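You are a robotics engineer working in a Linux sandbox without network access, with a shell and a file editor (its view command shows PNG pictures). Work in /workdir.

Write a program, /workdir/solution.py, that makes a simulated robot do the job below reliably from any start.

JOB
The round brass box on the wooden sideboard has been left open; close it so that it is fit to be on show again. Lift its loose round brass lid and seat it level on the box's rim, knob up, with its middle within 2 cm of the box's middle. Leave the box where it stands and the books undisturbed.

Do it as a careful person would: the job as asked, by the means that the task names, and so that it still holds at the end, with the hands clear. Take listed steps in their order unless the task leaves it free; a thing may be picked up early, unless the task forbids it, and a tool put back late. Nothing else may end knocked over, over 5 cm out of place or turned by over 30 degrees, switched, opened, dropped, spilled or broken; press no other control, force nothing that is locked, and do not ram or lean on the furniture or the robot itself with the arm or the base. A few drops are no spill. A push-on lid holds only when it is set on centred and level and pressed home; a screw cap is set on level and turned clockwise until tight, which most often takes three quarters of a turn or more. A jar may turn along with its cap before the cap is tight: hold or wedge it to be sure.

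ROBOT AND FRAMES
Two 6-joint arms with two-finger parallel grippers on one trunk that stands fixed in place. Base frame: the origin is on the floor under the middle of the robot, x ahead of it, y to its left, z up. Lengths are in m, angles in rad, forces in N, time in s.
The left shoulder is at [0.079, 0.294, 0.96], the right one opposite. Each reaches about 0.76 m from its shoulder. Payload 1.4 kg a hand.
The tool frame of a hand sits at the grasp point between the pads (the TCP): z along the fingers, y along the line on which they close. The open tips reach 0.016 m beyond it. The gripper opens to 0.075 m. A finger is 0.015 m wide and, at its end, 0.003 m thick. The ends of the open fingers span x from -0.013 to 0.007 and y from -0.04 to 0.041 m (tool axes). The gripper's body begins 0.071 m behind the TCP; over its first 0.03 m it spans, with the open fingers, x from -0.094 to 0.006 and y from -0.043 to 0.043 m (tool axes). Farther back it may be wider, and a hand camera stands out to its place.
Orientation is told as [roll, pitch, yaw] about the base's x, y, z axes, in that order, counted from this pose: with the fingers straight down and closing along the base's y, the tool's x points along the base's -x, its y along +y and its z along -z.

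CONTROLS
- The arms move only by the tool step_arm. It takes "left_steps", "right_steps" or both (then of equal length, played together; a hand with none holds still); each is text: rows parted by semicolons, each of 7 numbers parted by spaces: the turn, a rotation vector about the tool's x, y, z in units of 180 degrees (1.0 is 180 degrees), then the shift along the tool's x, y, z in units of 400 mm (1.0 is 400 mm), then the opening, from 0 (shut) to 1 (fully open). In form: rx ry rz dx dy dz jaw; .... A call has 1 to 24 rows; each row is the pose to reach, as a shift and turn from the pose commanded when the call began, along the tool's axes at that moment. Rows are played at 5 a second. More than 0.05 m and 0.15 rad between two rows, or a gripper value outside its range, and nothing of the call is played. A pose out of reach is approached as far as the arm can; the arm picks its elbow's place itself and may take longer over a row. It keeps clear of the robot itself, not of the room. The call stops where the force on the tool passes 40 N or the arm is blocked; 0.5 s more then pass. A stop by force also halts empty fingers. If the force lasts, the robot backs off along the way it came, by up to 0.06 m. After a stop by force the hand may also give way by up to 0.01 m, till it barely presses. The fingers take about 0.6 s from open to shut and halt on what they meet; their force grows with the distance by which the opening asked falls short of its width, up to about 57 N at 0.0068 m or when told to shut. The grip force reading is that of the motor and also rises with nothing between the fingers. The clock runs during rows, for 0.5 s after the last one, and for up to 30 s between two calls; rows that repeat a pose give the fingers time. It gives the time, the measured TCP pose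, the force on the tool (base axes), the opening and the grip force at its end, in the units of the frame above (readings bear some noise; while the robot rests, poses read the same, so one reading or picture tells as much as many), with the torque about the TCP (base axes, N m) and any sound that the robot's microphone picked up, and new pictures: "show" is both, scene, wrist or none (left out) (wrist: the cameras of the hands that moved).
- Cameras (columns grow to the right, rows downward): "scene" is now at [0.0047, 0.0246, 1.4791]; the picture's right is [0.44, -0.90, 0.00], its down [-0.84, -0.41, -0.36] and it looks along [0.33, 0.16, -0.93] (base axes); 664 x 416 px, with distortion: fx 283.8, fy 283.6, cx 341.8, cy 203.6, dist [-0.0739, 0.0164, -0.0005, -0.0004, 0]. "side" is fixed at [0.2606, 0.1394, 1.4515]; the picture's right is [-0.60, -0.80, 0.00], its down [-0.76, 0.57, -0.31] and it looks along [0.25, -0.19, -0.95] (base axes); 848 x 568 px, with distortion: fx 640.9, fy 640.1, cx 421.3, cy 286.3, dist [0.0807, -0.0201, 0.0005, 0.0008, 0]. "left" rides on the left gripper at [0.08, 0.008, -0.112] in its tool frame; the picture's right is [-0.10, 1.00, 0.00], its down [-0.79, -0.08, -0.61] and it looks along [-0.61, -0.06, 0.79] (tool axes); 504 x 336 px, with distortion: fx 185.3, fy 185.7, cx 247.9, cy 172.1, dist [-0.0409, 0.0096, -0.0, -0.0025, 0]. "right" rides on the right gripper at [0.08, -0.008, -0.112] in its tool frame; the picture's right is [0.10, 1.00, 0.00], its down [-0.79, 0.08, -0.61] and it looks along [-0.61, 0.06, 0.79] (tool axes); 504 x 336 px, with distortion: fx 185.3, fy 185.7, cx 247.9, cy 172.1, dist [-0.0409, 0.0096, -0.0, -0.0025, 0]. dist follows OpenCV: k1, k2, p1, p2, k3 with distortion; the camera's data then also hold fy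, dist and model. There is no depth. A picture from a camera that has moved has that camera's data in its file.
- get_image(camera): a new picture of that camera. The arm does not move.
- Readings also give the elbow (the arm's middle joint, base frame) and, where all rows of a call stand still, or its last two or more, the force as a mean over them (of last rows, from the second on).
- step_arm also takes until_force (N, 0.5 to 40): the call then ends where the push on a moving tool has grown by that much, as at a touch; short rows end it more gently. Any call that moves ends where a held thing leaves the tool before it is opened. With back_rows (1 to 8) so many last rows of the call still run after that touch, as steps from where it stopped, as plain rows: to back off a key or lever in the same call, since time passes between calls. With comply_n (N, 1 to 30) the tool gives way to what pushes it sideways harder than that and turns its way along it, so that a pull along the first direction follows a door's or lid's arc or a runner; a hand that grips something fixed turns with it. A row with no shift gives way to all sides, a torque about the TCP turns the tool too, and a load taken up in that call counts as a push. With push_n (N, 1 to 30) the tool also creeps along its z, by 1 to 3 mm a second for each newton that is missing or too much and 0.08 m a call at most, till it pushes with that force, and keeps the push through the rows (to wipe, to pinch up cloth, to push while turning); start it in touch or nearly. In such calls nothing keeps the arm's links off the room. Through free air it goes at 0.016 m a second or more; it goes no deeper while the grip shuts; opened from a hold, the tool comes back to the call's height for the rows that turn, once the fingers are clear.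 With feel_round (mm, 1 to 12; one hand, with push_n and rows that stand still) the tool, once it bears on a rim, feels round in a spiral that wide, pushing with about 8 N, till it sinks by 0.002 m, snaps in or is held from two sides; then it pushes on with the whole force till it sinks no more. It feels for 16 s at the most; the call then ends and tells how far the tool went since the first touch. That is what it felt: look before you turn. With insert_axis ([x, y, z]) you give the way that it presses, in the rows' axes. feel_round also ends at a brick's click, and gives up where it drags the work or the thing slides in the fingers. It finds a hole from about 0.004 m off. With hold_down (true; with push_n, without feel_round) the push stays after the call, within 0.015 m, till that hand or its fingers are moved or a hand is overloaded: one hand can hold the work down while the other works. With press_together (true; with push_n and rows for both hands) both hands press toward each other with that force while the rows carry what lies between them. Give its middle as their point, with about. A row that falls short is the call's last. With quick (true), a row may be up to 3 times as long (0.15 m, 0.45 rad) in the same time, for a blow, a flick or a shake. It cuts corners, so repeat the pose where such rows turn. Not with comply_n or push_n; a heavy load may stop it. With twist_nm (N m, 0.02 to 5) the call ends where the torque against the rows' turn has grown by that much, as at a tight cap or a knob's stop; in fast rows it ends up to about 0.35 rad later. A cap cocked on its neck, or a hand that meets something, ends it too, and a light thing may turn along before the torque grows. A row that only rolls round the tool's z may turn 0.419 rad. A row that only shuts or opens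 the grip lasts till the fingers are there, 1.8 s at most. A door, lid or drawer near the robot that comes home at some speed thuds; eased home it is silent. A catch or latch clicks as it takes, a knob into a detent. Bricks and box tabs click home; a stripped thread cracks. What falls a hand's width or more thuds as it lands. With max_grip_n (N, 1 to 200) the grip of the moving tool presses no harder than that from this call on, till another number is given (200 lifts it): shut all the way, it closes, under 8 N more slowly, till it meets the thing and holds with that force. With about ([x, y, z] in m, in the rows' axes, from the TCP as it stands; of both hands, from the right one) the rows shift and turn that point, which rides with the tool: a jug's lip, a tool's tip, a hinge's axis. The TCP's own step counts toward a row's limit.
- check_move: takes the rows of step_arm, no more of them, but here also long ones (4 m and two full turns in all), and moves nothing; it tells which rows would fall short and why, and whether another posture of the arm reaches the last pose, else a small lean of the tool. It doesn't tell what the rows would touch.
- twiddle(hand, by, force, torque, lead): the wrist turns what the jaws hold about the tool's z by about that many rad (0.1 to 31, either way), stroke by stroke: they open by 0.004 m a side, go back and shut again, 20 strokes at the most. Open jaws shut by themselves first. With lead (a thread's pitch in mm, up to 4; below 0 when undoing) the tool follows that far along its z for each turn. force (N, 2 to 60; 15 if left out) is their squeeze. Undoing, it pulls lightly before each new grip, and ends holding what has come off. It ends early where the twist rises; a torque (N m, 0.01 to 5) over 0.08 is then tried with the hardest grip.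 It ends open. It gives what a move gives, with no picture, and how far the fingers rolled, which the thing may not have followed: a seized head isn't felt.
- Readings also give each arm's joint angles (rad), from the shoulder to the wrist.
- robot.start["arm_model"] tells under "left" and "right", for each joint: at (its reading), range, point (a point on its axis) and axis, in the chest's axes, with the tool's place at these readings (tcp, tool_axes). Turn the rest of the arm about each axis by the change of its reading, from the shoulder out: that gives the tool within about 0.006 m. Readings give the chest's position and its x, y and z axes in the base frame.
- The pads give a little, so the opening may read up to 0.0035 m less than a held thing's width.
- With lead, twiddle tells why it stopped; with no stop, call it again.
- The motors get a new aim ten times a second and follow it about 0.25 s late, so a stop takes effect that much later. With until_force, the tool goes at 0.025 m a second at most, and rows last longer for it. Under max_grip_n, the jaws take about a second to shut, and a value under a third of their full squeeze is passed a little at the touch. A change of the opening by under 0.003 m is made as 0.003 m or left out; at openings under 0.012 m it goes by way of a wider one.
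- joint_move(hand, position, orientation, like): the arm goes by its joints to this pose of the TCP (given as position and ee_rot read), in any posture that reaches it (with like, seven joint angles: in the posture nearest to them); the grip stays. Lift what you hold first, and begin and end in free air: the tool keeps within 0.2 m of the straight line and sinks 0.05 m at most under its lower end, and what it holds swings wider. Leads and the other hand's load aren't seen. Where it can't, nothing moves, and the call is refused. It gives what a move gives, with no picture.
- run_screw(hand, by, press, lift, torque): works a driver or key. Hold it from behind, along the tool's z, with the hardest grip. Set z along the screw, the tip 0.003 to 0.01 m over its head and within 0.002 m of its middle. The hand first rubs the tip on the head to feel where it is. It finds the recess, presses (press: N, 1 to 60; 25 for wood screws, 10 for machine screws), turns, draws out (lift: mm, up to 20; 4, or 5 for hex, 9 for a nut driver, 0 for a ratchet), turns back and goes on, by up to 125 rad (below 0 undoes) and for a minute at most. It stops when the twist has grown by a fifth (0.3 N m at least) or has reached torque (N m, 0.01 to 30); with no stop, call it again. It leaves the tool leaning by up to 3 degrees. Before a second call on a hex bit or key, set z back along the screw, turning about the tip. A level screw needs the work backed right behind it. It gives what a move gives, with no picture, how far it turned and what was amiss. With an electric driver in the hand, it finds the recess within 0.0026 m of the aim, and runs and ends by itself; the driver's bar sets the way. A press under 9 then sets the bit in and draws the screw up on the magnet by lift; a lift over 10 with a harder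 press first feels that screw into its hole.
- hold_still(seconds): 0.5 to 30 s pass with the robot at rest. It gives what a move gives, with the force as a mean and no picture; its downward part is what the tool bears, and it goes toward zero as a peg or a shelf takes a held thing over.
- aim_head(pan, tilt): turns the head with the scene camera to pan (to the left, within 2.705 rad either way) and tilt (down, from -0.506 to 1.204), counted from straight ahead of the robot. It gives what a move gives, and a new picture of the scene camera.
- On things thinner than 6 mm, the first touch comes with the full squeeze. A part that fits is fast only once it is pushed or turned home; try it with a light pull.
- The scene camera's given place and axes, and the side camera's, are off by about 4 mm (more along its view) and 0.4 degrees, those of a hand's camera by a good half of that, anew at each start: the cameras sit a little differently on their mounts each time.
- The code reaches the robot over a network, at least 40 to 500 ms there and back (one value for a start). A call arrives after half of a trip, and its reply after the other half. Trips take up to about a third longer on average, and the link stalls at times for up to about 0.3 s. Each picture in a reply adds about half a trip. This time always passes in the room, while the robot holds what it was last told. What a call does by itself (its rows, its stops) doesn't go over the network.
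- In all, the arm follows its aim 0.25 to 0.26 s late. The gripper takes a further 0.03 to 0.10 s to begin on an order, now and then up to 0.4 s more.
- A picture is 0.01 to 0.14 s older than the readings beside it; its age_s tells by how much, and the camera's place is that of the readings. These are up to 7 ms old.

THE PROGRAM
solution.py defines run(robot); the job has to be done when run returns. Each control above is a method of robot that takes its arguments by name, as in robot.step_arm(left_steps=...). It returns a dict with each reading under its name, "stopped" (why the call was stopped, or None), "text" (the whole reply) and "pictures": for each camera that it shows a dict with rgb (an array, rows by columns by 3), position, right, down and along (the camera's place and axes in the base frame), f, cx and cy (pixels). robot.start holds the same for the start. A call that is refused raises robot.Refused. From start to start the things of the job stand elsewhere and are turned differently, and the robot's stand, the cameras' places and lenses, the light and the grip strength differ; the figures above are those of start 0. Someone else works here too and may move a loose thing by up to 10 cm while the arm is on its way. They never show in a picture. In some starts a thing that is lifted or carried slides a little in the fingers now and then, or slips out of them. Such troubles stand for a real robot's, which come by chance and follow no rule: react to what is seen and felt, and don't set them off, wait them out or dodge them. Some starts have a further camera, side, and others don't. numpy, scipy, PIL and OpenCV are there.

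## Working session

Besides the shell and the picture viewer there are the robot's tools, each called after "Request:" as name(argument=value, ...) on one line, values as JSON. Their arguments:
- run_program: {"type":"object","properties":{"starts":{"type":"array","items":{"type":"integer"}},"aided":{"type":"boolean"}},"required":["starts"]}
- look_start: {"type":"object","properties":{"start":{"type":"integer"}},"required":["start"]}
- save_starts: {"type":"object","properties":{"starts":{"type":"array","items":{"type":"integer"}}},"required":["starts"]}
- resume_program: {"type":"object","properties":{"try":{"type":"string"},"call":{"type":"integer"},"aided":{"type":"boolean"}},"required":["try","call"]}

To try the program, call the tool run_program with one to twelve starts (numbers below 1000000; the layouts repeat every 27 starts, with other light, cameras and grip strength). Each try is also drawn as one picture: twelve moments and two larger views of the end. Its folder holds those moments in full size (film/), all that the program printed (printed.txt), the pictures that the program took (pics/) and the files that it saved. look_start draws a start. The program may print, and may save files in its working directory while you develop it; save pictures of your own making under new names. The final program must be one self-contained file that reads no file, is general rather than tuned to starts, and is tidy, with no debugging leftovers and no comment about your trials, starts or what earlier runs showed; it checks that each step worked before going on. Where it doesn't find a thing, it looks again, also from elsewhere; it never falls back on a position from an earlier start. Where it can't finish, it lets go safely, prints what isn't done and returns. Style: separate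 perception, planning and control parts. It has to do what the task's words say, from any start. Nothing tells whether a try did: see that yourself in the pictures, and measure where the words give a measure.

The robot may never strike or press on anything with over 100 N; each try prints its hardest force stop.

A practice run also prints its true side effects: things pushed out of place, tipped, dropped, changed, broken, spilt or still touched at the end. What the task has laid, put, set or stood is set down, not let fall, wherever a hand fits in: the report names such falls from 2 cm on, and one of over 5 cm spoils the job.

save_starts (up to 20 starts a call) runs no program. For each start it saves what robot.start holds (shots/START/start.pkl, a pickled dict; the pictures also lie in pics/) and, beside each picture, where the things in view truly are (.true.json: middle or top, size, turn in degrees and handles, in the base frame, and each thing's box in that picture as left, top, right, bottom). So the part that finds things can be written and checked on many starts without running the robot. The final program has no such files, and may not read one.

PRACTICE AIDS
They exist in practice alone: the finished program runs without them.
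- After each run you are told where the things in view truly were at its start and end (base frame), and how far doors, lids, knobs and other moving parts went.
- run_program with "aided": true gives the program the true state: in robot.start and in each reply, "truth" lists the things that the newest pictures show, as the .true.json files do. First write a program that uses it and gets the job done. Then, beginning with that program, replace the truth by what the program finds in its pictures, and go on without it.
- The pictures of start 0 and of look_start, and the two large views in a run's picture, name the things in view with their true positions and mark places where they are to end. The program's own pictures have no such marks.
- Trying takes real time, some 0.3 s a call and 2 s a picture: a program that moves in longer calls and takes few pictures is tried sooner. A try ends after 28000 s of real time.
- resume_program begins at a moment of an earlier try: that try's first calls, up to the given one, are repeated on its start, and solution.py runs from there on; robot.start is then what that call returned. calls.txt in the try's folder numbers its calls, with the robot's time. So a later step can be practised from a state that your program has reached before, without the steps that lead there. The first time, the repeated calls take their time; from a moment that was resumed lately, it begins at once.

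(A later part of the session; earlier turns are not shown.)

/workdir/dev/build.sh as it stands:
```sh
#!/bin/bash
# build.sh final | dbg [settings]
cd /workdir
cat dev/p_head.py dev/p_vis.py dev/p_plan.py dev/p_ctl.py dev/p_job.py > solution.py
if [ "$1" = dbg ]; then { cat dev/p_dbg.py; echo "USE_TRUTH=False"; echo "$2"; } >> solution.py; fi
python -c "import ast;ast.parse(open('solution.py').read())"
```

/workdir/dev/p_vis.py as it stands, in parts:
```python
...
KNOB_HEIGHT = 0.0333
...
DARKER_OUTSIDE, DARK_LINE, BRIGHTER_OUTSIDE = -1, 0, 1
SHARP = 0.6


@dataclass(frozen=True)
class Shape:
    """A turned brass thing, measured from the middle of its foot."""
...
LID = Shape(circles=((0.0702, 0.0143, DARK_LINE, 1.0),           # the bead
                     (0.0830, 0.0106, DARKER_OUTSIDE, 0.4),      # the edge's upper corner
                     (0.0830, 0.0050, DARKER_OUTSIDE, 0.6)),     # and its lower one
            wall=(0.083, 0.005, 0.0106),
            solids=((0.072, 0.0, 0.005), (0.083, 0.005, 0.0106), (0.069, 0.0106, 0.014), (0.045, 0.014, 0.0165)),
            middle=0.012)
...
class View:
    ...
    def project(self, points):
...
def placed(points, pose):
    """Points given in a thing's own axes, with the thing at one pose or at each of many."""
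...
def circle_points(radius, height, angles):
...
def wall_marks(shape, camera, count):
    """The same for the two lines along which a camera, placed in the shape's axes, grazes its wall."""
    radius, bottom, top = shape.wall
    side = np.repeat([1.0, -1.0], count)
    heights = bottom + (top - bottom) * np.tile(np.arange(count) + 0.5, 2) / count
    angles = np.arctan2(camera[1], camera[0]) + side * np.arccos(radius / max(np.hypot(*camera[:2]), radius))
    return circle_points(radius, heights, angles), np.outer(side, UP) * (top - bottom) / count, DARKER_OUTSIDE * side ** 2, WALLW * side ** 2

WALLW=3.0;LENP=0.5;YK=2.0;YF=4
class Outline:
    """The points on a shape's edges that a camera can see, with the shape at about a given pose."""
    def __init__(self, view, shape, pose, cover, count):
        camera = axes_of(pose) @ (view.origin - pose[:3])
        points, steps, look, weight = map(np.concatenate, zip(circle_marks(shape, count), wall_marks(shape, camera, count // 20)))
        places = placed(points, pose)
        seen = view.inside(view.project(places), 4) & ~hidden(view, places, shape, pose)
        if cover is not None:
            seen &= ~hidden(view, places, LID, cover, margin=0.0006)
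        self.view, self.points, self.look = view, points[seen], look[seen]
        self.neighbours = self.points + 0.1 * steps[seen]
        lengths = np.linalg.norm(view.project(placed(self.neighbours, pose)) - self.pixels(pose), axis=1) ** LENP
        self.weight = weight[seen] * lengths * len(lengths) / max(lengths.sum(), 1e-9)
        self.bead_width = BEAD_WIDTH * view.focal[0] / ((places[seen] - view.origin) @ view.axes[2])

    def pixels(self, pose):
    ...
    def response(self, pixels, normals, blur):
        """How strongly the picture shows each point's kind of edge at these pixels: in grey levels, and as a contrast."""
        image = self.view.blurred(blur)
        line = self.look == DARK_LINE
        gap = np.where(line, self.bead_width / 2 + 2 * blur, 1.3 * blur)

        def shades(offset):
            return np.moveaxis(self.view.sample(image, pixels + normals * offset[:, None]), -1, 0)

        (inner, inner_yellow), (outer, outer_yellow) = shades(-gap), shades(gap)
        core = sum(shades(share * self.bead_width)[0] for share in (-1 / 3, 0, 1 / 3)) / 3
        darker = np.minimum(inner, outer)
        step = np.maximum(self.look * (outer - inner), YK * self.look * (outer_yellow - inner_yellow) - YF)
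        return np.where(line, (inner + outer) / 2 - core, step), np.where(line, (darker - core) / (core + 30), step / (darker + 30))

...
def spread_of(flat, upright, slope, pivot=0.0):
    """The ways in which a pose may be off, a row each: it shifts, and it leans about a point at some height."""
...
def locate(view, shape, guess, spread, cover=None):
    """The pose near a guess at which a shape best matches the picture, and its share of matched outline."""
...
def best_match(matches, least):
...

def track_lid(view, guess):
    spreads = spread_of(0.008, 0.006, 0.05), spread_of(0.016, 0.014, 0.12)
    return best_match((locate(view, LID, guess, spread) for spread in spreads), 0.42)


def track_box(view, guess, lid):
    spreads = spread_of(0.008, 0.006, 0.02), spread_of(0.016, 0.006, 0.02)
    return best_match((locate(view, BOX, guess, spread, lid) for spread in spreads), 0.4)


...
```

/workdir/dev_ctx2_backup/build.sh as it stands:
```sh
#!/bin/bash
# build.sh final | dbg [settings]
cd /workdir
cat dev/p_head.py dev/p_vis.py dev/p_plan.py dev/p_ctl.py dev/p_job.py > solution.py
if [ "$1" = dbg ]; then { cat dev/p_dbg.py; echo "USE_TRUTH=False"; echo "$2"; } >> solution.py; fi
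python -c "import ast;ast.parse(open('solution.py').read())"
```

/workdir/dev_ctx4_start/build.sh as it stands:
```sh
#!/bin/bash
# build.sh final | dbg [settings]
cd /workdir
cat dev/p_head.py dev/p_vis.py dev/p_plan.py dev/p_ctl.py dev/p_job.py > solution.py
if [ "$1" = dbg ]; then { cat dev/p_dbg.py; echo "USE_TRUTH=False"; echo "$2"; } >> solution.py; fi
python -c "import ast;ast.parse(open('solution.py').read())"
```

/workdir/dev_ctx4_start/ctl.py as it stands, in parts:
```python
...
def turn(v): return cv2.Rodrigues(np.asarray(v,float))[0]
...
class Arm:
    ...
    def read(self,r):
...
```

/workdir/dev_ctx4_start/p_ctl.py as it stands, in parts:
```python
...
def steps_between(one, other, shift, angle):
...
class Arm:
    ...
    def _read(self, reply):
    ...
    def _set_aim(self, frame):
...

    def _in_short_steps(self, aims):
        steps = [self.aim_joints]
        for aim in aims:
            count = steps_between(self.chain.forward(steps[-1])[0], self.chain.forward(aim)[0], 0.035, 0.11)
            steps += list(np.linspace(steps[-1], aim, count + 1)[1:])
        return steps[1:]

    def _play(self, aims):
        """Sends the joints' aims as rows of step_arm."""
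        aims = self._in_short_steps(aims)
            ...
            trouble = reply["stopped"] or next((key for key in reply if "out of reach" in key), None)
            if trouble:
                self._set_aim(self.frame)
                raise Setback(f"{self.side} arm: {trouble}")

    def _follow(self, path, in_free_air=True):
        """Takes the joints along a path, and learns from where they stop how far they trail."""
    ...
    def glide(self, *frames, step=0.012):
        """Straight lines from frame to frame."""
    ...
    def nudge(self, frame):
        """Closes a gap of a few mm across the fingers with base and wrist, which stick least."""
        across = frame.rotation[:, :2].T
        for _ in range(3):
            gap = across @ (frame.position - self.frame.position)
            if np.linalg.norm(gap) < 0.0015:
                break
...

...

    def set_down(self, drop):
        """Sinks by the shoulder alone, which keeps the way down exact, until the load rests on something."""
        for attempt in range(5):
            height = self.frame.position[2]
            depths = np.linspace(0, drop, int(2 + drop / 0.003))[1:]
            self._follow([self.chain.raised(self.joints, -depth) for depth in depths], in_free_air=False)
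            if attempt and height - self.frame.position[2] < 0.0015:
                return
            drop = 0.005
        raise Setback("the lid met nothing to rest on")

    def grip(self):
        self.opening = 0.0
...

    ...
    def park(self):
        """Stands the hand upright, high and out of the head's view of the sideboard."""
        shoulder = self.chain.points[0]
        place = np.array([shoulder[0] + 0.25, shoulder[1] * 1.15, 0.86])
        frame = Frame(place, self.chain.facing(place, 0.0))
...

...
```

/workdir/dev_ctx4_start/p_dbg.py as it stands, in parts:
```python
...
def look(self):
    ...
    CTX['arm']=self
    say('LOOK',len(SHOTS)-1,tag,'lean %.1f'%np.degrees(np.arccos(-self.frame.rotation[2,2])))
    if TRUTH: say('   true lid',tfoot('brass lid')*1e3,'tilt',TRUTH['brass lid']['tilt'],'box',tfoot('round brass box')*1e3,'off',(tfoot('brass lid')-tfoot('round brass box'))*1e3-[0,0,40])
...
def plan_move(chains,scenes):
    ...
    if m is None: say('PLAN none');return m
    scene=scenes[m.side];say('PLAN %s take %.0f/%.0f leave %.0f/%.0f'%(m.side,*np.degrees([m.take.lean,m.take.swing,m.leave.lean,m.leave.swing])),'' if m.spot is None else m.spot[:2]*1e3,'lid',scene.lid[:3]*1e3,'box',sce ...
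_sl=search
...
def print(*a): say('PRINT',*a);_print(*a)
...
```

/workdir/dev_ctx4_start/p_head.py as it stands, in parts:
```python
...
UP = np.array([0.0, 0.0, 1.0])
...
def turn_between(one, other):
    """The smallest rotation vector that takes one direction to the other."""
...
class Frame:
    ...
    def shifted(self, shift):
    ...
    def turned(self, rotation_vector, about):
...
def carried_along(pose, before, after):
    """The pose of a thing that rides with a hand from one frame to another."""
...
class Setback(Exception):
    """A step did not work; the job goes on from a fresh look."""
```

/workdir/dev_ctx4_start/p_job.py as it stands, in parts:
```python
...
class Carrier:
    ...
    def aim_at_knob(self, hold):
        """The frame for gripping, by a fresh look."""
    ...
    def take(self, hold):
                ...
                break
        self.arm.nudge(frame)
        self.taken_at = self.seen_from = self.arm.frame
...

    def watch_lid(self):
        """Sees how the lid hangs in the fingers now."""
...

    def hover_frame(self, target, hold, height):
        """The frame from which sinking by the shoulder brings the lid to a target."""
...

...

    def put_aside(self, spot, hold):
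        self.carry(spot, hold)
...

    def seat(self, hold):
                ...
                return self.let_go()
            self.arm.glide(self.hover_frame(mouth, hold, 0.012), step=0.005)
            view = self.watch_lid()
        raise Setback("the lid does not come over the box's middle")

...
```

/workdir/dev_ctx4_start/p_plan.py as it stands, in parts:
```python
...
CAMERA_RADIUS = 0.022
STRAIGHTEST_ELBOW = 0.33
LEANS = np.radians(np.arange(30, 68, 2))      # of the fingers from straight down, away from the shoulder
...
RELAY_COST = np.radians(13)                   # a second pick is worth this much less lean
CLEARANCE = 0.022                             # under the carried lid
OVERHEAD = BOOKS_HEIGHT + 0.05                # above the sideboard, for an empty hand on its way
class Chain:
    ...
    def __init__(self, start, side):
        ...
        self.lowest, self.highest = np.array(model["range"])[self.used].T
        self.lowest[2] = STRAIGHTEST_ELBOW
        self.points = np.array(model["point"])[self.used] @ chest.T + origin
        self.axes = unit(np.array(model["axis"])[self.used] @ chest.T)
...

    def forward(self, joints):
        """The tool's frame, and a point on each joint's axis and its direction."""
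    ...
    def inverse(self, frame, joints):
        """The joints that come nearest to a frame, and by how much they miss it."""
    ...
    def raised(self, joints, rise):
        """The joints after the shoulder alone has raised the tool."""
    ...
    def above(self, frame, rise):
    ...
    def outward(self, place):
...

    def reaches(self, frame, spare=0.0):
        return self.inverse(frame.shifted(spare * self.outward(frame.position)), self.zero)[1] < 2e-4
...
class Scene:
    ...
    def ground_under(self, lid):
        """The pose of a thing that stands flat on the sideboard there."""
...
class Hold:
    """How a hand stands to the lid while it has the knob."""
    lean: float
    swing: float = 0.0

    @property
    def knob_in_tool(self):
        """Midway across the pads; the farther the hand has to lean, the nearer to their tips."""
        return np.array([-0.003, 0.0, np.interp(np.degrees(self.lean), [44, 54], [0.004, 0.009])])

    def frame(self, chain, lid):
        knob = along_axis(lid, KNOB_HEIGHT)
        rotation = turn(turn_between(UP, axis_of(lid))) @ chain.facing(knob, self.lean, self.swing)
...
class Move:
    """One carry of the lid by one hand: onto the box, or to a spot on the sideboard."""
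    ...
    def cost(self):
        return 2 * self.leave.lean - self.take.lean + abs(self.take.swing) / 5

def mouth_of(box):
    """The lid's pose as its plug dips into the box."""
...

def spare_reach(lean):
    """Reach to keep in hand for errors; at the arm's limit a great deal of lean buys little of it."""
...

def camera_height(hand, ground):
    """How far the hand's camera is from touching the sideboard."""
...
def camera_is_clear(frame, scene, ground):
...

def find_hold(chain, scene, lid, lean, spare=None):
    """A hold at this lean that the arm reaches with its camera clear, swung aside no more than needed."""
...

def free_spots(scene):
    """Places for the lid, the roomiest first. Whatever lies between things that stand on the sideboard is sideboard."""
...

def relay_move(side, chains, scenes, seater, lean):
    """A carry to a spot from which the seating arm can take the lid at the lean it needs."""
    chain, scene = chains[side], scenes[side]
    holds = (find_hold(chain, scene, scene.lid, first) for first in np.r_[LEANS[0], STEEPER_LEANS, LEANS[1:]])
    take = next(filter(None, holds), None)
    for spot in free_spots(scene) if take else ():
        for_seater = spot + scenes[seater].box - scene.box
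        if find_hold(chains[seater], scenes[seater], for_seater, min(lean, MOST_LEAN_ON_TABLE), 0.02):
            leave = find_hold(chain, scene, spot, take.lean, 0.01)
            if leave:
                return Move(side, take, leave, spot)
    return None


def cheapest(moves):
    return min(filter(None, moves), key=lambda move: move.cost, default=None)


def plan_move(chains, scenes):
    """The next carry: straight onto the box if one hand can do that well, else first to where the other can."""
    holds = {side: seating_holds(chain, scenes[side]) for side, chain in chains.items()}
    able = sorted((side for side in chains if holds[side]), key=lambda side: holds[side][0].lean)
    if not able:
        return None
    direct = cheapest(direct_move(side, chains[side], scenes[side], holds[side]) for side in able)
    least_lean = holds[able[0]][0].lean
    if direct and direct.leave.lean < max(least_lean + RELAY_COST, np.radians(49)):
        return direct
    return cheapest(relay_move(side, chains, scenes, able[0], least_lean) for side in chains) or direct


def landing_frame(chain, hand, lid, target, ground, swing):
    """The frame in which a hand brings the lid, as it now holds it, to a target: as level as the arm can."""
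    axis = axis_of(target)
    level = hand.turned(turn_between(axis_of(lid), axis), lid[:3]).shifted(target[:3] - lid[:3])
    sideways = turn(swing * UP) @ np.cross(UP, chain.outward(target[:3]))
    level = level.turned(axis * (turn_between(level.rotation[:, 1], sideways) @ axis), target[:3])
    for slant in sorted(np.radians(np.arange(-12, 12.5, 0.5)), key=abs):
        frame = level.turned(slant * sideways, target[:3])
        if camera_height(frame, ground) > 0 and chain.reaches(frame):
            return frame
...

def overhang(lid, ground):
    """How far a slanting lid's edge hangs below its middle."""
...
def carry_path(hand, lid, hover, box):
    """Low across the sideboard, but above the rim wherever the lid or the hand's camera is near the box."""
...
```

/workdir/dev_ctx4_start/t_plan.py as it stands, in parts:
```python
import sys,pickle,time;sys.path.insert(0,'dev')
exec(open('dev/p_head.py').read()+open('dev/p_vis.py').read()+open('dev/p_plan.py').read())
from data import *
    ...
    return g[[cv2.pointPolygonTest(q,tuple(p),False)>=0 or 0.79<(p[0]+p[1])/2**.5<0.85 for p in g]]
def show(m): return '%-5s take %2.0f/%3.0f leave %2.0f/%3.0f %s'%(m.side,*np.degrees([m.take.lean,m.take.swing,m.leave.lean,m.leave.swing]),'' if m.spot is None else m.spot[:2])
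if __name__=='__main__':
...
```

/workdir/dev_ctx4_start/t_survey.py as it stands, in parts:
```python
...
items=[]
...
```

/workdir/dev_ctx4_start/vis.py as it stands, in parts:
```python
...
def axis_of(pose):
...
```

Request:
run_program(starts=[25,52,6,11,79,29], aided=true)

```text
start 25: the program ran to its end; ended at 66 s after 36 calls; force stops 0; side effects: none; picture: runs/020_start25/film.png
truly, at the start (base frame, m): brass lid middle [0.556, 0.154, 0.58], turned -24.0 degrees; round brass box middle [0.709, -0.029, 0.582], turned -62.0 degrees; Paper book middle [0.349, 0.419, 0.626], turned -48.0 degrees; Quiet Rooms book middle [0.384, 0.412, 0.601], turned -39.0 degrees; Ferns book middle [0.345, 0.444, 0.651], turned -43.0 degrees; Stone book middle [0.398, 0.412, 0.574], turned -45.0 degrees; far top sideboard drawer middle [0.401, 0.32, 0.426], slid to 0.0 (shut 0.0, open 0.3)
truly, at the end (base frame, m): brass lid middle [0.556, 0.154, 0.58], turned -24.0 degrees; round brass box middle [0.709, -0.029, 0.582], turned -62.0 degrees; Ferns book middle [0.345, 0.444, 0.651], turned -43.0 degrees; Paper book middle [0.349, 0.419, 0.626], turned -48.0 degrees; Quiet Rooms book middle [0.384, 0.412, 0.601], turned -39.0 degrees; Stone book middle [0.398, 0.412, 0.574], turned -45.0 degrees; far top sideboard drawer middle [0.401, 0.32, 0.426], slid to 0.0 (shut 0.0, open 0.3)
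truly, parts that move: far top sideboard drawer slides from 0 (shut) to 300 (open) mm: 0 at the start, 0 to 0 on the way, 0 at the end; near top sideboard drawer slides from 0 (shut) to 300 (open) mm: 0 at the start, 0 to 0 on the way, 0 at the end; near middle sideboard drawer slides from 0 (shut) to 300 (open) mm: 0 at the start, 0 to 0 on the way, 0 at the end
l 0.80>0.79 F15 true 0.72 | 0.70>0.72 F9 | 0.60>0.62 F10 true 0.54 | 0.55>0.59 F9 | 0.50>0.51 F8 true 0.43 | 0.45>0.43 F8 | 0.40>0.41 F8 true 0.37 | 0.35>0.32 F3 | 0.30>0.38 F6 true 0.36
r 0.80>0.82 F9 true 0.62 | 0.70>0.72 F10 | 0.60>0.63 F10 true 0.35 | 0.55>0.58 F10 | 0.50>0.52 F11 true 0.25 | 0.45>0.49 F11 | 0.40>0.45 F2 true 0.48

start 52: the program ran to its end; ended at 71 s after 37 calls; force stops 1, the hardest at 40 N; side effects: none; picture: runs/020_start52/film.png
truly, at the start (base frame, m): brass lid middle [0.556, 0.154, 0.58], turned -24.0 degrees; round brass box middle [0.709, -0.029, 0.582], turned -62.0 degrees; Paper book middle [0.349, 0.419, 0.626], turned -48.0 degrees; Quiet Rooms book middle [0.384, 0.412, 0.601], turned -39.0 degrees; Ferns book middle [0.345, 0.444, 0.651], turned -43.0 degrees; Stone book middle [0.398, 0.412, 0.574], turned -45.0 degrees; far top sideboard drawer middle [0.401, 0.32, 0.426], slid to 0.0 (shut 0.0, open 0.3)
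truly, at the end (base frame, m): brass lid middle [0.556, 0.154, 0.58], turned -24.0 degrees; round brass box middle [0.709, -0.029, 0.582], turned -62.0 degrees; Ferns book middle [0.345, 0.444, 0.651], turned -43.0 degrees; Paper book middle [0.349, 0.419, 0.626], turned -48.0 degrees; Quiet Rooms book middle [0.384, 0.412, 0.601], turned -39.0 degrees; Stone book middle [0.398, 0.412, 0.574], turned -45.0 degrees; far top sideboard drawer middle [0.401, 0.32, 0.426], slid to 0.0 (shut 0.0, open 0.3)
truly, parts that move: far top sideboard drawer slides from 0 (shut) to 300 (open) mm: 0 at the start, 0 to 0 on the way, 0 at the end; near top sideboard drawer slides from 0 (shut) to 300 (open) mm: 0 at the start, 0 to 0 on the way, 0 at the end; near middle sideboard drawer slides from 0 (shut) to 300 (open) mm: 0 at the start, 0 to 0 on the way, 0 at the end
l 0.80>0.81 F8 true 0.79 | 0.70>0.71 F9 | 0.60>0.61 F9 true 0.56 | 0.55>0.55 F7 | 0.50>0.47 F8 true 0.45 | 0.45>0.42 F12 | 0.40>0.39 F3 true 0.45 | 0.35>0.33 F2 | 0.30>0.29 F2 true 0.50 | 0.25>0.33 F2 true 0.48
r 0.80>0.81 F7 true 0.64 | 0.70>0.70 F10 | 0.60>0.61 F10 true 0.35 | 0.55>0.56 F12 | 0.50>0.47 F12 true 0.52 | 0.45>0.45 F4 | STOP right arm: stopped in row 5 (right hand): the forc

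start 6: the program ran to its end; ended at 78 s after 44 calls; force stops 0; side effects: none; picture: runs/020_start6/film.png
truly, at the start (base frame, m): brass lid middle [0.649, 0.156, 0.58], turned -137.0 degrees; round brass box middle [0.711, -0.078, 0.582], turned 131.0 degrees; Quiet Rooms book middle [0.351, 0.378, 0.601], turned -39.0 degrees; Paper book middle [0.315, 0.385, 0.626], turned -48.0 degrees; Ferns book middle [0.312, 0.409, 0.651], turned -43.0 degrees; Stone book middle [0.365, 0.378, 0.574], turned -45.0 degrees; far top sideboard drawer middle [0.437, 0.285, 0.426], slid to 0.0 (shut 0.0, open 0.3)
truly, at the end (base frame, m): brass lid middle [0.649, 0.156, 0.58], turned -137.0 degrees; round brass box middle [0.711, -0.078, 0.582], turned 131.0 degrees; Ferns book middle [0.312, 0.409, 0.651], turned -43.0 degrees; Paper book middle [0.315, 0.385, 0.626], turned -48.0 degrees; Quiet Rooms book middle [0.351, 0.378, 0.601], turned -39.0 degrees; Stone book middle [0.365, 0.378, 0.574], turned -45.0 degrees
truly, parts that move: far top sideboard drawer slides from 0 (shut) to 300 (open) mm: 0 at the start, 0 to 0 on the way, 0 at the end; near top sideboard drawer slides from 0 (shut) to 300 (open) mm: 0 at the start, 0 to 0 on the way, 0 at the end; near middle sideboard drawer slides from 0 (shut) to 300 (open) mm: 0 at the start, 0 to 0 on the way, 0 at the end
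l 0.80>0.81 F8 true 0.92 | 0.70>0.71 F2 | 0.60>0.62 F10 true 0.77 | 0.55>0.57 F7 | 0.50>0.53 F9 true 0.73 | 0.45>0.45 F2 | 0.40>0.43 F6 true 0.67 | 0.35>0.36 F2 | 0.30>0.31 F6 true 0.57 | 0.25>0.27 F4 | 0.20>0.29 F3 true 0.56
r 0.80>0.79 F7 true 1.02 | 0.70>0.70 F7 | 0.60>0.61 F5 true 0.92 | 0.55>0.55 F2 | 0.50>0.49 F1 true 0.91 | 0.45>0.47 F5 | 0.40>0.41 F6 true 0.91 | 0.35>0.32 F8 | 0.30>0.29 F5 true 0.86 | 0.25>0.29 F5 true 0.87

start 11: the program ran to its end; ended at 79 s after 43 calls; force stops 0; side effects: none; picture: runs/020_start11/film.png
truly, at the start (base frame, m): brass lid middle [0.576, 0.146, 0.58], turned 135.0 degrees; round brass box middle [0.687, -0.034, 0.582], turned 136.0 degrees; Ferns book middle [0.345, 0.373, 0.651], turned -43.0 degrees; Paper book middle [0.349, 0.349, 0.626], turned -48.0 degrees; Quiet Rooms book middle [0.384, 0.341, 0.601], turned -39.0 degrees; Stone book middle [0.398, 0.341, 0.574], turned -45.0 degrees; far top sideboard drawer middle [0.401, 0.249, 0.426], slid to 0.0 (shut 0.0, open 0.3)
truly, at the end (base frame, m): brass lid middle [0.576, 0.146, 0.58], turned 135.0 degrees; round brass box middle [0.687, -0.034, 0.582], turned 136.0 degrees; Ferns book middle [0.345, 0.373, 0.651], turned -43.0 degrees; Paper book middle [0.349, 0.349, 0.626], turned -48.0 degrees; Quiet Rooms book middle [0.384, 0.341, 0.601], turned -39.0 degrees; Stone book middle [0.398, 0.341, 0.574], turned -45.0 degrees
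truly, parts that move: far top sideboard drawer slides from 0 (shut) to 300 (open) mm: 0 at the start, 0 to 0 on the way, 0 at the end; near top sideboard drawer slides from 0 (shut) to 300 (open) mm: 0 at the start, 0 to 0 on the way, 0 at the end; near middle sideboard drawer slides from 0 (shut) to 300 (open) mm: 0 at the start, 0 to 0 on the way, 0 at the end
l 0.80>0.81 F6 true 0.70 | 0.70>0.70 F5 | 0.60>0.58 F11 true 0.29 | 0.55>0.54 F9 | 0.50>0.48 F8 true 0.22!43 | 0.45>0.45 F3 | 0.40>0.39 F6 true 0.39!6 | 0.35>0.32 F3 | 0.30>0.29 F2 true 0.30!15 | 0.25>0.32 F3 true 0.29!18
r 0.80>0.81 F17 true 0.74 | 0.70>0.70 F9 | 0.60>0.62 F9 true 0.54 | 0.55>0.57 F11 | 0.50>0.52 F2 true 0.45 | 0.45>0.43 F9 | 0.40>0.38 F6 true 0.43 | 0.35>0.36 F5 | 0.30>0.28 F1 true 0.50 | 0.25>0.34 F1 true 0.49

start 79: the program ran to its end; ended at 67 s after 37 calls; force stops 1, the hardest at 40 N; side effects: none; picture: runs/020_start79/film.png
truly, at the start (base frame, m): brass lid middle [0.556, 0.154, 0.58], turned -24.0 degrees; round brass box middle [0.709, -0.029, 0.582], turned -62.0 degrees; Ferns book middle [0.345, 0.444, 0.651], turned -43.0 degrees; Paper book middle [0.349, 0.419, 0.626], turned -48.0 degrees; Quiet Rooms book middle [0.384, 0.412, 0.601], turned -39.0 degrees; Stone book middle [0.398, 0.412, 0.574], turned -45.0 degrees
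truly, at the end (base frame, m): brass lid middle [0.556, 0.154, 0.58], turned -24.0 degrees; round brass box middle [0.709, -0.029, 0.582], turned -62.0 degrees; Ferns book middle [0.345, 0.444, 0.651], turned -43.0 degrees; Paper book middle [0.349, 0.419, 0.626], turned -48.0 degrees; Quiet Rooms book middle [0.384, 0.412, 0.601], turned -39.0 degrees; Stone book middle [0.398, 0.412, 0.574], turned -45.0 degrees; far top sideboard drawer middle [0.401, 0.32, 0.426], slid to 0.0 (shut 0.0, open 0.3)
truly, parts that move: far top sideboard drawer slides from 0 (shut) to 300 (open) mm: 0 at the start, 0 to 0 on the way, 0 at the end; near top sideboard drawer slides from 0 (shut) to 300 (open) mm: 0 at the start, 0 to 0 on the way, 0 at the end; near middle sideboard drawer slides from 0 (shut) to 300 (open) mm: 0 at the start, 0 to 0 on the way, 0 at the end
l 0.80>0.79 F9 true 0.63 | 0.70>0.70 F6 | 0.60>0.61 F9 true 0.33 | 0.55>0.58 F16 | 0.50>0.51 F3 true 0.23!3 | 0.45>0.47 F13 | 0.40>0.41 F7 true 0.24!19 | 0.35>0.38 F7 | 0.30>0.32 F2 true 0.21!5 | 0.25>0.31 F7 true 0.51!1
r 0.80>0.79 F9 true 0.50 | 0.70>0.70 F10 | 0.60>0.60 F10 true 0.24!10 | 0.55>0.53 F11 | 0.50>0.50 F10 true 0.33!6 | 0.45>0.48 F10 | STOP right arm: stopped in row 5 (right hand): the forc

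start 29: the program ran to its end; ended at 76 s after 42 calls; force stops 0; side effects: none; picture: runs/020_start29/film.png
truly, at the start (base frame, m): brass lid middle [0.47, 0.166, 0.58], turned 45.0 degrees; round brass box middle [0.694, -0.035, 0.582], turned 14.0 degrees; Ferns book middle [0.265, 0.385, 0.651], turned -43.0 degrees; Paper book middle [0.269, 0.361, 0.626], turned -48.0 degrees; Quiet Rooms book middle [0.304, 0.354, 0.601], turned -39.0 degrees; Stone book middle [0.318, 0.354, 0.574], turned -45.0 degrees; far top sideboard drawer middle [0.401, 0.249, 0.426], slid to 0.0 (shut 0.0, open 0.3)
truly, at the end (base frame, m): brass lid middle [0.47, 0.166, 0.58], turned 45.0 degrees; round brass box middle [0.694, -0.035, 0.582], turned 14.0 degrees; Ferns book middle [0.265, 0.385, 0.651], turned -43.0 degrees; Paper book middle [0.269, 0.361, 0.626], turned -48.0 degrees; Quiet Rooms book middle [0.304, 0.354, 0.601], turned -39.0 degrees; Stone book middle [0.318, 0.354, 0.574], turned -45.0 degrees
truly, parts that move: far top sideboard drawer slides from 0 (shut) to 300 (open) mm: 0 at the start, 0 to 0 on the way, 0 at the end; near top sideboard drawer slides from 0 (shut) to 300 (open) mm: 0 at the start, 0 to 0 on the way, 0 at the end; near middle sideboard drawer slides from 0 (shut) to 300 (open) mm: 0 at the start, 0 to 0 on the way, 0 at the end
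l 0.80>0.81 F10 true 0.57 | 0.70>0.69 F11 | 0.60>0.60 F10 true 0.02!4 | 0.55>0.56 F11 | 0.50>0.49 F13 true 0.49!7 | 0.45>0.47 F8 | 0.40>0.43 F12 true 0.43!7 | 0.35>0.35 F6 | 0.30>0.27 F3 true 0.24!18 | 0.25>0.24 F5 | 0.20>0.36 F9 true 0.25!42
r 0.80>0.82 F9 true 0.87 | 0.70>0.69 F4 | 0.60>0.61 F1 true 0.67 | 0.55>0.55 F9 | 0.50>0.51 F8 true 0.61 | 0.45>0.45 F8 | 0.40>0.43 F6 true 0.54 | 0.35>0.36 F5 | 0.30>0.36 F5 true 0.50
```

```bash
cd /workdir
python dev/lg.py 014_start5 4 4 m | cut -c1-150 | head -8; python dev/lg.py 014_start5 18 18 m | cut -c1-150 | head -6;  python dev/lg.py 014_start11 5 5 m | cut -c1-150 | head -6; cat runs/019_start25/printed.txt | cut -c1-170 | head -20; python dev/lg.py 014_start25 | grep -E "PLAN|inspect" | head -8 | cut -c1-170
```

```text
#4 aim_at_knob/take L55.1 T[591 195 559.5] t0 | lid m0.51 s[1 -0.3] dg[-0.9 1.7 0.7]
    l t30 n1 [1.6 -0.1 0.5] dq [-3 0 0 -4 0 0] eq [0 2 -5 -2 0 0] el 1.56 w 0.0528
    l t34 n2 [7.3 0.5 10.8] dq [0 -80 63 16 1 -1] eq [-2 -18 2 -11 -1 -5] el 1.63 w 0.0
PRINT Setback: left arm: stopped in row 4 (left hand): the held thing left the tool; the commanded pose is now the measured one.
    l t39 n9 [0.9 0.5 0.1] dq [21 -352 270 87 16 12] eq [-3 1 -2 -3 -7 -3] el 1.90 w 0.0524
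    l t40 n1 [0 -0 0.5] dq [0 0 2 -2 1 1] eq [0 -2 0 2 -1 -1] el 1.90 w 0.0524
SURVEY lid [595.3 203.1 561.9] [-0.7 -0.4] box [664.3 -42.8 561.1] true lid [585 195 559.5] 0
PLAN left take 56/20 leave 56/0 lid [595.3 203.1 561.9] box [664.3 -42.8 561.1]
#18 watch_lid/carry/seat L55.7 T[586 192 580.5] t0 | lid m0.53 s[1.3 -0.2] dg[-1.1 -0.9 -0.6]
    l t139 n28 [-151.2 155.5 -8.5] dq [237 349 -1083 631 -377 -253] eq [-197 -417 1062 -607 342 223] el 1.63 w 0.0
PRINT Setback: left arm: stopped in row 6 (left hand): the held thing left the tool; the commanded pose is now the measured one.
    l t145 n9 [0.7 -0.7 0.4] dq [19 -345 245 101 18 11] eq [0 0 -1 0 -5 -4] el 1.87 w 0.0528
    l t146 n1 [-0.3 -0.2 -0 ] dq [0 -1 0 0 1 1] eq [0 -1 0 4 -1 -1] el 1.87 w 0.0528
SURVEY lid [601.8 183.3 561.3] [-0.7 -0.3] box [664.2 -42.6 561.1] true lid [591 175 559.5] 0
#5 watch_lid/carry/seat L57.7 T[571 148 578.5] t1 | lid m0.48 s[8.1 4.8] dg[24.3 -1 -11.4]
    l t37 n29 [-157.8 95 7.7] dq [45 219 -694 161 -545 -404] eq [-47 -420 811 -122 543 404] el 1.82 w 0.0
PRINT Setback: left arm: stopped in row 5 (left hand): the held thing left the tool; the commanded pose is now the measured one.
    l t43 n9 [0.1 -0.1 1.1] dq [30 -342 181 172 26 21] eq [0 -4 -3 11 -1 0] el 2.00 w 0.0524
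    l t44 n1 [0.4 0.1 0.3] dq [-1 -2 0 2 -1 0] eq [-1 0 0 -2 -1 0] el 2.00 w 0.0524
SURVEY lid [586.4 151.5 563.1] [-1.3 -0.4] box [705.9 -33 560.3] true lid [572 148 559.5] 0
left left hand would fall short: row 7, 8, 9 (row 7: the arm is stretched; short by 0.004 m and 0.0 rad; no clear posture reaches the last pose from here)
right right hand would fall short: row 7, 8, 9 (row 7: joint 2 at its end (1 is at the shoulder); short by 0.004 m and 0.0 rad; no clear posture reaches the last pose fro
PLAN left take 30/0 leave 30/0 [541.9 155.2] lid [561.9 165.2 558.3] box [713.1 -19.1 560.2]
#0 inspect L38.4 T[556 154 559.5] t0 | box m0.78 s[-3.2 0.4] dg[7.5 -16.9 14.8] e[11.6 -7 15.5]
#1 inspect L30.3 T[556 154 559.5] t0 | lid m0.87 s[-3 -0.8] dg[1.5 8 -5.9] e[14.9 2.3 7.7]
PLAN left take 30/0 leave 30/0 [550.9 136.3] lid [570.9 156.3 567.2] box [720.6 -36 575 ]
PLAN right take 58/0 leave 64/0 lid [552.5 156 558.6] box [713.1 -18.9 560.2]
#7 inspect L37.9 T[547 145 559.5] t0 | box m0.82 s[-5.3 0.5] dg[8.9 0.8 21.8] e[12.9 10.9 22.5]
#8 inspect L37.6 T[547 145 559.5] t0 | lid m0.87 s[-5.3 -1.4] dg[-3.6 9.4 2.7] e[10.8 21.2 23.6]
PLAN right take 58/0 leave 60/0 lid [557.8 166.2 583.1] box [721.9 -18.1 582 ]
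```

```bash
cd /workdir; python - <<'EOF'
s=open('dev/p_vis.py').read()
s=s.replace("WALLW=3.0;LENP=0.5;YK=2.0;YF=4\n","\n")
s=s.replace("""    return circle_points(radius, heights, angles), np.outer(side, UP) * (top - bottom) / count, DARKER_OUTSIDE * side ** 2, WALLW * side ** 2
""","""    steps = np.outer(side, UP) * (top - bottom) / count
    return circle_points(radius, heights, angles), steps, np.full(2 * count, DARKER_OUTSIDE), np.full(2 * count, WALL_WEIGHT)
""")
s=s.replace("SHARP = 0.6\n","WALL_WEIGHT = 3.0\nSHARP = 0.6\n")
s=s.replace("""        lengths = np.linalg.norm(view.project(placed(self.neighbours, pose)) - self.pixels(pose), axis=1) ** LENP
        self.weight = weight[seen] * lengths * len(lengths) / max(lengths.sum(), 1e-9)
""","""        spacing = np.sqrt(np.linalg.norm(view.project(placed(self.neighbours, pose)) - self.pixels(pose), axis=1))
        self.weight = weight[seen] * spacing * len(spacing) / max(spacing.sum(), 1e-9)
""")
s=s.replace("YK * self.look * (outer_yellow - inner_yellow) - YF","2 * self.look * (outer_yellow - inner_yellow) - 4")
s=s.replace("wall=(0.083, 0.005, 0.0106)","wall=(0.0828, 0.005, 0.0106)")
a=s.index('def track_lid');b=s.index('def track_box')
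s=s[:a]+'''def track_lid(view, guess):
    """The lid where it is expected, unless it matches clearly better a little way off."""
    near = locate(view, LID, guess, spread_of(0.004, 0.004, 0.05, KNOB_HEIGHT))
    pose, match = locate(view, LID, guess, spread_of(0.012, 0.012, 0.12, KNOB_HEIGHT))
    return best_match((near, (pose, match - 0.1)), 0.4)


'''+s[b:]
open('dev/p_vis.py','w').write(s)

s=open('dev/p_plan.py').read()
a=s.index('STRAIGHTEST_ELBOW = 0.33');b=s.index('CLEARANCE = ')
s=s[:a]+'''EASY_ELBOW, STRAIGHTEST_ELBOW = 0.55, 0.34    # rad of bend; in between, the elbow follows less and less surely
SPARE_REACH = 0.008
MOST_LACK = 0.030                             # of reach: what stretching and a closer look may still make up
LEANS = np.radians(np.arange(30, 68, 2))      # of the fingers from straight down, away from the shoulder
STEEP_LEANS = np.radians([24, 18, 12, 6, 0])
MOST_LEAN_ON_TABLE = np.radians(58)           # beyond this the hand's camera would meet the sideboard
MOST_SLANT = np.radians(9)                    # of the carried lid, to make up for lean that the hold lacks
SWINGS = np.radians([0, 10, -10, 20, -20, 30, -30, 40, -40, 50, -50, 60, -60])
RELAY_COST = np.radians(13)                   # costs are counted in lean: that of a second pick,
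LACK_COST = np.radians(1000)                  # and that of each m of reach that is lacking
'''+s[b:]
s=s.replace("        self.lowest[2] = STRAIGHTEST_ELBOW\n","        self.ease_elbow()\n")
s=s.replace('''    def forward(self, joints):''','''    def ease_elbow(self):
        self.lowest[2] = EASY_ELBOW

    def stretch_for(self, frame):
        """Lets the elbow go a little straighter, if that is what it takes."""
        if self.lack(frame):
            self.lowest[2] = max(self.lowest[2] - 0.07, STRAIGHTEST_ELBOW)

    def forward(self, joints):''')
a=s.index('    def reaches(');b=s.index('@dataclass(frozen=True)\nclass Scene')
s=s[:a]+'''    def lack(self, frame, spare=0.0):
        """By how much the arm is too short for a frame; infinite if something other than its length is in the way."""
        joints, miss = self.inverse(frame.shifted(spare * self.outward(frame.position)), self.zero)
        if miss < 2e-4:
            return 0.0
        return miss if joints[2] <= self.lowest[2] else np.inf


'''+s[b:]
s=s.replace('''    swing: float = 0.0

    @property
    def knob_in_tool''','''    swing: float = 0.0
    lack: float = 0.0

    @property
    def cost(self):
        return self.lean + LACK_COST * self.lack + abs(self.swing) / 5

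    @property
    def knob_in_tool''')
s=s.replace("return 2 * self.leave.lean - self.take.lean + abs(self.take.swing) / 5","return self.leave.cost + self.take.cost - self.take.lean + 2 * (self.leave.lean - self.take.lean)")
a=s.index('def spare_reach');b=s.index('def camera_height')
s=s[:a]+s[b:]
a=s.index('def find_hold');b=s.index('def free_spots')
s=s[:a]+'''def find_hold(chain, scene, lid, lean, spare=SPARE_REACH):
    """A hold at this lean that is about within reach, swung aside no more than keeps the camera clear."""
    for swing in SWINGS:
        frame = Hold(lean, swing).frame(chain, lid)
        if camera_is_clear(frame, scene, scene.ground_under(lid)):
            lack = chain.lack(frame, spare)
            return Hold(lean, swing, lack) if lack < MOST_LACK else None
    return None


def find_holds(chain, scene, lid, leans=LEANS):
    return list(filter(None, (find_hold(chain, scene, lid, lean) for lean in leans)))


def cheapest(options):
    return min(filter(None, options), key=lambda option: option.cost, default=None)


'''+s[b:]
a=s.index('def relay_move');b=s.index('def overhang')
s=s[:a]+'''def relay_move(side, chains, scenes, seater, lean):
    """A carry to a spot from which the seating arm can take the lid at the lean it needs."""
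    chain, scene = chains[side], scenes[side]
    take = cheapest(find_holds(chain, scene, scene.lid)) or next(iter(find_holds(chain, scene, scene.lid, STEEP_LEANS)), None)
    for spot in free_spots(scene) if take else ():
        for_seater = spot + scenes[seater].box - scene.box
        onward = find_hold(chains[seater], scenes[seater], for_seater, min(lean, MOST_LEAN_ON_TABLE), 2 * SPARE_REACH)
        leave = onward and not onward.lack and find_hold(chain, scene, spot, take.lean)
        if leave and not leave.lack:
            return Move(side, take, leave, spot)
    return None


def plan_move(chains, scenes):
    """The next carry: straight onto the box if one hand can do that well, else first to where the other can."""
    leaves = {side: find_holds(chain, scenes[side], mouth_of(scenes[side].box)) for side, chain in chains.items()}
    able = [side for side in chains if leaves[side]]
    if not able:
        return None
    direct = cheapest(Move(side, take, leave) for side in able
                      for take in find_holds(chains[side], scenes[side], scenes[side].lid)
                      for leave in leaves[side] if 0 <= leave.lean - take.lean < MOST_SLANT)
    seater = min(able, key=lambda side: cheapest(leaves[side]).cost)
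    best = cheapest(leaves[seater])
    if direct and direct.cost < max(best.cost + RELAY_COST, np.radians(51)):
        return direct
    return cheapest(relay_move(side, chains, scenes, seater, best.lean) for side in chains) or direct


def landing_frame(chain, hand, lid, target, ground, swing):
    """The frame in which a hand brings the lid, as it now holds it, to a target: as level as the arm's reach allows."""
    axis = axis_of(target)
    level = hand.turned(turn_between(axis_of(lid), axis), lid[:3]).shifted(target[:3] - lid[:3])
    sideways = turn(swing * UP) @ np.cross(UP, chain.outward(target[:3]))
    level = level.turned(axis * (turn_between(level.rotation[:, 1], sideways) @ axis), target[:3])
    frames = (level.turned(slant * sideways, target[:3]) for slant in sorted(np.linspace(-MOST_SLANT, MOST_SLANT, 37), key=abs))
    frame = min((frame for frame in frames if camera_height(frame, ground) > 0), key=chain.lack, default=None)
    if frame is None or chain.lack(frame) > MOST_LACK:
        raise Setback("the lid cannot be brought there as it is held")
    return frame


'''+s[b:]
open('dev/p_plan.py','w').write(s)

s=open('dev/p_ctl.py').read()
s=s.replace('''            count = steps_between(self.chain.forward(steps[-1])[0], self.chain.forward(aim)[0], 0.035, 0.11)
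''','''            count = max(steps_between(self.chain.forward(steps[-1])[0], self.chain.forward(aim)[0], 0.035, 0.11),
                        int(1 + abs(aim[2] - steps[-1][2]) / (0.12 * aim[2])))
''')
s=s.replace('''    def _in_short_steps(self, aims):
''','''    def _in_short_steps(self, aims):
        """Steps that fit into a row each, and that slow the elbow as it straightens."""
''')
s=s.replace('''            if trouble:
                self._set_aim(self.frame)
''','''            if trouble:
                self._read(self.robot.hold_still(seconds=2))
                self._set_aim(self.frame)
''')
a=s.index('    def set_down');b=s.index('    def grip')
s=s[:a]+'''    def set_down(self, drop):
        """Sinks by the shoulder alone, which keeps the way down exact, until the load rests on something."""
        start, top, depth = self.joints, self.frame.position[2], 0.0
        for deeper in drop + 0.005 * np.arange(8):
            height = self.frame.position[2]
            depths, depth = np.linspace(depth, deeper, int(2 + abs(deeper - depth) / 0.003))[1:], deeper
            self._follow([self.chain.raised(start, -step) for step in depths], in_free_air=False)
            if height - self.frame.position[2] < 0.0015 and self.frame.position[2] > top - depth + 0.008:
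                return
        raise Setback("the lid met nothing to rest on")

'''+s[b:]
s=s.replace('''        shoulder = self.chain.points[0]
''','''        self.chain.ease_elbow()
        shoulder = self.chain.points[0]
''')
open('dev/p_ctl.py','w').write(s)

s=open('dev/p_job.py').read()
a=s.index('        for _ in range(3):\n            self.arm.glide(frame');b=s.index('        self.arm.nudge(frame)')
s=s[:a]+'''        for _ in range(5):
            self.arm.glide(frame, step=0.008)
            frame = self.aim_at_knob(hold)
            short = abs((frame.position - self.arm.frame.position) @ frame.rotation[:, 2])
            if short < 0.0025:
                break
            self.chain.stretch_for(frame)
        if short > 0.0045:
            raise Setback("the fingers do not get to the knob")
'''+s[b:]
a=s.index('    def hover_frame');b=s.index('    def put_aside')
s=s[:a]+'''    def landing(self, target, hold):
        return landing_frame(self.chain, self.seen_from, self.scene.lid, target, self.scene.ground_under(target), hold.swing)

    def hover_frame(self, landing, height):
        """The frame from which the shoulder can sink to a landing, with the lid's lowest edge this far above it."""
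        lid = carried_along(self.scene.lid, self.seen_from, landing)
        return self.chain.above(landing, height + overhang(lid, self.scene.box))

    def carry(self, target, hold):
        self.arm.glide(self.arm.frame.shifted(CLEARANCE * UP))
        self.watch_lid()
        hover = self.hover_frame(self.landing(target, hold), CLEARANCE)
        self.arm.glide(*carry_path(self.arm.frame, self.scene.lid, hover, self.scene.box))
        return self.watch_lid()

'''+s[b:]
s=s.replace('''            self.arm.glide(self.hover_frame(mouth, hold, 0.012), step=0.005)
''','''            landing = self.landing(mouth, hold)
            if attempt:
                self.chain.stretch_for(landing)
            self.arm.glide(self.hover_frame(landing, 0.012), step=0.005)
''')
open('dev/p_job.py','w').write(s)
s=open('dev/p_dbg.py').read()
s=s.replace("'PLAN %s take %.0f/%.0f leave %.0f/%.0f'%(m.side,*np.degrees([m.take.lean,m.take.swing,m.leave.lean,m.leave.swing]))","'PLAN %s take %.0f/%.0f/%.0f leave %.0f/%.0f/%.0f'%(m.side,*np.degrees([m.take.lean,m.take.swing]),m.take.lack*1e3,*np.degrees([m.leave.lean,m.leave.swing]),m.leave.lack*1e3)")
s=s.replace("'lean %.1f'%np.degrees(np.arccos(-self.frame.rotation[2,2]))","'lean %.1f/%.2f'%(np.degrees(np.arccos(-self.frame.rotation[2,2])),self.joints[2])")
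open('dev/p_dbg.py','w').write(s)
s=open('dev/t_plan.py').read()
s=s.replace("'%-5s take %2.0f/%3.0f leave %2.0f/%3.0f %s'%(m.side,*np.degrees([m.take.lean,m.take.swing,m.leave.lean,m.leave.swing]),","'%-5s take %2.0f/%3.0f/%.0f leave %2.0f/%3.0f/%.0f %s'%(m.side,*np.degrees([m.take.lean,m.take.swing]),m.take.lack*1e3,*np.degrees([m.leave.lean,m.leave.swing]),m.leave.lack*1e3,")
open('dev/t_plan.py','w').write(s)
EOF
python dev/t_plan.py; cat dev/t_survey.py | head -30
```

```text
0 right take 30/  0/0 leave 30/  0/0  0.1s
1 left  take 34/ 20/0 leave 34/  0/2  0.1s
2 right take 58/  0/0 leave 58/  0/0  0.1s
3 right take 46/  0/0 leave 46/  0/2  0.1s
4 left  take 42/ 10/0 leave 42/  0/0  0.1s
5 left  take 30/ 20/0 leave 30/  0/0 [0.501 0.095] | v=0.42 | right take 42/  0/0 leave 42/  0/0  1.0s
6 left  take 34/  0/1 leave 34/  0/0 [0.559 0.136] | v=0.49 | right take 58/  0/0 leave 58/  0/1  0.5s
7 right take 52/  0/0 leave 52/  0/0  0.1s
8 left  take 50/  0/0 leave 50/  0/0  0.1s
9 left  take 30/ 20/0 leave 30/  0/0 [0.522 0.068] | v=0.42 | right take 36/  0/0 leave 36/  0/0  1.7s
10 left  take 58/ 20/0 leave 58/  0/1  0.1s
11 right take 58/  0/10 leave 58/  0/0  0.1s
12 right take 40/  0/0 leave 40/  0/0  0.1s
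13 right take 52/  0/0 leave 52/  0/2  0.1s
14 left  take 30/ 20/0 leave 30/  0/0 [0.525 0.094] | v=0.44 | right take 52/  0/0 leave 52/  0/2  0.7s
15 left  take 36/ 20/0 leave 36/  0/0  0.1s
16 right take 42/  0/0 leave 42/  0/0  0.1s
17 left  take 38/ 20/0 leave 38/  0/0  0.1s
18 right take 40/  0/0 leave 40/  0/0  0.1s
19 left  take 58/ 10/10 leave 58/  0/0 [0.518 0.046] | v=0.40 | right take 38/  0/0 leave 38/  0/0  1.3s
20 left  take 30/  0/0 leave 30/  0/0  0.1s
21 right take 30/  0/0 leave 30/  0/0  0.1s
22 left  take 30/  0/0 leave 30/  0/0  0.1s
23 right take 58/  0/5 leave 58/  0/0  0.1s
24 left  take 30/  0/0 leave 30/  0/0  0.1s
25 right take 58/  0/2 leave 58/  0/15  0.1s
26 left  take 46/ 20/0 leave 46/  0/0  0.1s
import sys,pickle,time;sys.path.insert(0,'dev')
from lib import *
from data import *
items=[]
for s in (3,5,6,8,13,14,17,18,19,23,24,25):
    r=pickle.load(open(f'runs/010_start{s}/survey.pkl','rb'));items.append((s,r,{t['name']:t for t in r['truth']}))
items+=[(i,*start(i)) for i in range(0,40,3)]
for s,r,T in items:
    v=View(r['pictures']['scene']);L,B=foot(T['brass lid']),foot(T['round brass box']);o=[]
    for kb in (None,B):
        f=search(v,kb);o.append(None if f is None else [int(np.linalg.norm((f[0]-L)[:3])*1e3),int(np.linalg.norm((f[1]-B)[:3])*1e3)])
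    print(s,o,end='; ')
```

```bash
cd /workdir; python - <<'EOF'
s=open('dev/p_plan.py').read()
s=s.replace("    if direct and direct.cost < max(best.cost + RELAY_COST, np.radians(51)):","    if direct and direct.take.lack < SPARE_REACH / 2 and direct.cost < max(best.cost + RELAY_COST, np.radians(51)):")
open('dev/p_plan.py','w').write(s)
EOF
(python dev/t_survey.py > /tmp/sv.txt 2>&1 &) ; cat dev/t_capture.py; timeout 500 python dev/t_capture.py 014_start11 014_start6 013_start0 014_start25 | tail -12; cat /tmp/sv.txt
```

```text
from lib import *
rng=np.random.default_rng(1)
for run in sys.argv[1:]:
  S=pickle.load(open(f'runs/{run}/shots.pkl','rb'));done=set()
  for i,s in enumerate(S):
    if 'inspect' not in s['tag']: continue
    v=View(s['pic'])
    for n,g,p,cover in s['fits']:
        key=(n,s['side'],cover is None)
        if p is None or key in done: continue
        done.add(key);bad=0;worst=0
        for k in range(8):
            d=unit(rng.standard_normal(3))*0.04;e=unit(rng.standard_normal(2))*0.1
            q=find_near(v,LID if 'lid' in n else BOX,p+np.r_[d,e],cover)
            if q is None: bad+=1
            else: worst=max(worst,np.linalg.norm((q-p)[:3]))
        extra=''
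        if 'box' in n and cover is None:
            extra='LID on empty box %s'%(find_near(v,LID,mouth_of(p)),)
        print(run,i,n[-3:],'lost',bad,'worst %.1f'%(worst*1e3),extra)
014_start11 1 lid lost 0 worst 1.1 
014_start6 0 box lost 0 worst 2.6 LID on empty box None
014_start6 1 lid lost 0 worst 1.0 
014_start6 10 box lost 0 worst 0.3 LID on empty box None
014_start6 11 lid lost 0 worst 0.3 
013_start0 0 box lost 0 worst 0.3 LID on empty box None
013_start0 1 lid lost 0 worst 0.8 
013_start0 7 box lost 0 worst 4.9 
014_start25 0 box lost 0 worst 2.3 LID on empty box None
014_start25 1 lid lost 0 worst 1.7 
014_start25 7 box lost 0 worst 0.6 LID on empty box None
014_start25 8 lid lost 0 worst 0.6 
3 [[2, 2], [2, 2]]; 5 [[13, 14], [13, 14]]; 6 [[3, 4], [3, 4]]; 8 [[5, 5], [5, 5]]; 13 [[6, 5], [6, 5]]; 14 [[8, 10], [8, 10]]; 17 [[5, 2], [5, 2]]; 18 [[13, 17], [13, 17]]; 19 [[5, 5], [5, 5]]; 23 [[10, 13], [10, 13]]; 24 [[10, 10], [10, 10]]; 25 [[12, 10], [12, 10]]; 0 [[5, 5], [5, 5]]; 3 [[3, 3], [3, 3]]; 6 [[3, 6], [3, 6]]; 9 [[9, 10], [9, 10]]; 12 [[9, 9], [9, 9]]; 15 [None, None]; 18 [[13, 17], [13, 17]]; 21 [[6, 5], [6, 5]]; 24 [[11, 11], [11, 11]]; 27 [[6, 8], [6, 8]]; 30 [[10, 12], [10, 12]]; 33 [[10, 9], [10, 9]]; 36 [[9, 10], [9, 10]]; 39 [[7, 9], [7, 9]]; 
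```

```bash
cd /workdir; dev/build.sh dbg "MOST_ROUNDS=6"; cat > dev/sum.py <<'EOF'
import sys,re,glob
# one line per try
for d in sorted(glob.glob(f'runs/{sys.argv[1]}_*'),key=lambda s:int(s.split('start')[1])):
    L=open(d+'/log.txt').read().split('\n');o=[]
    for i,l in enumerate(L):
        if l.startswith('PLAN'): p=l
        if l.startswith('LOOK') and 'aim_at' in l and p: o.append(re.sub(r' lid .*','',p)[5:].replace('  ',' '));p=None
        if l.startswith('PRINT'): o.append('<'+l[6:].replace('Setback: ','')[:60]+'>')
    n=sum(l.startswith('LOOK') and 'watch_lid/seat' in l for l in L)
    rel=[l for l in L if l.startswith('   REL')]
    print(d[5:],' | '.join(o),'| seatlooks',n,re.sub(' +',' ',rel[-1]) if rel else '')
EOF
```

```text
(no output)
```

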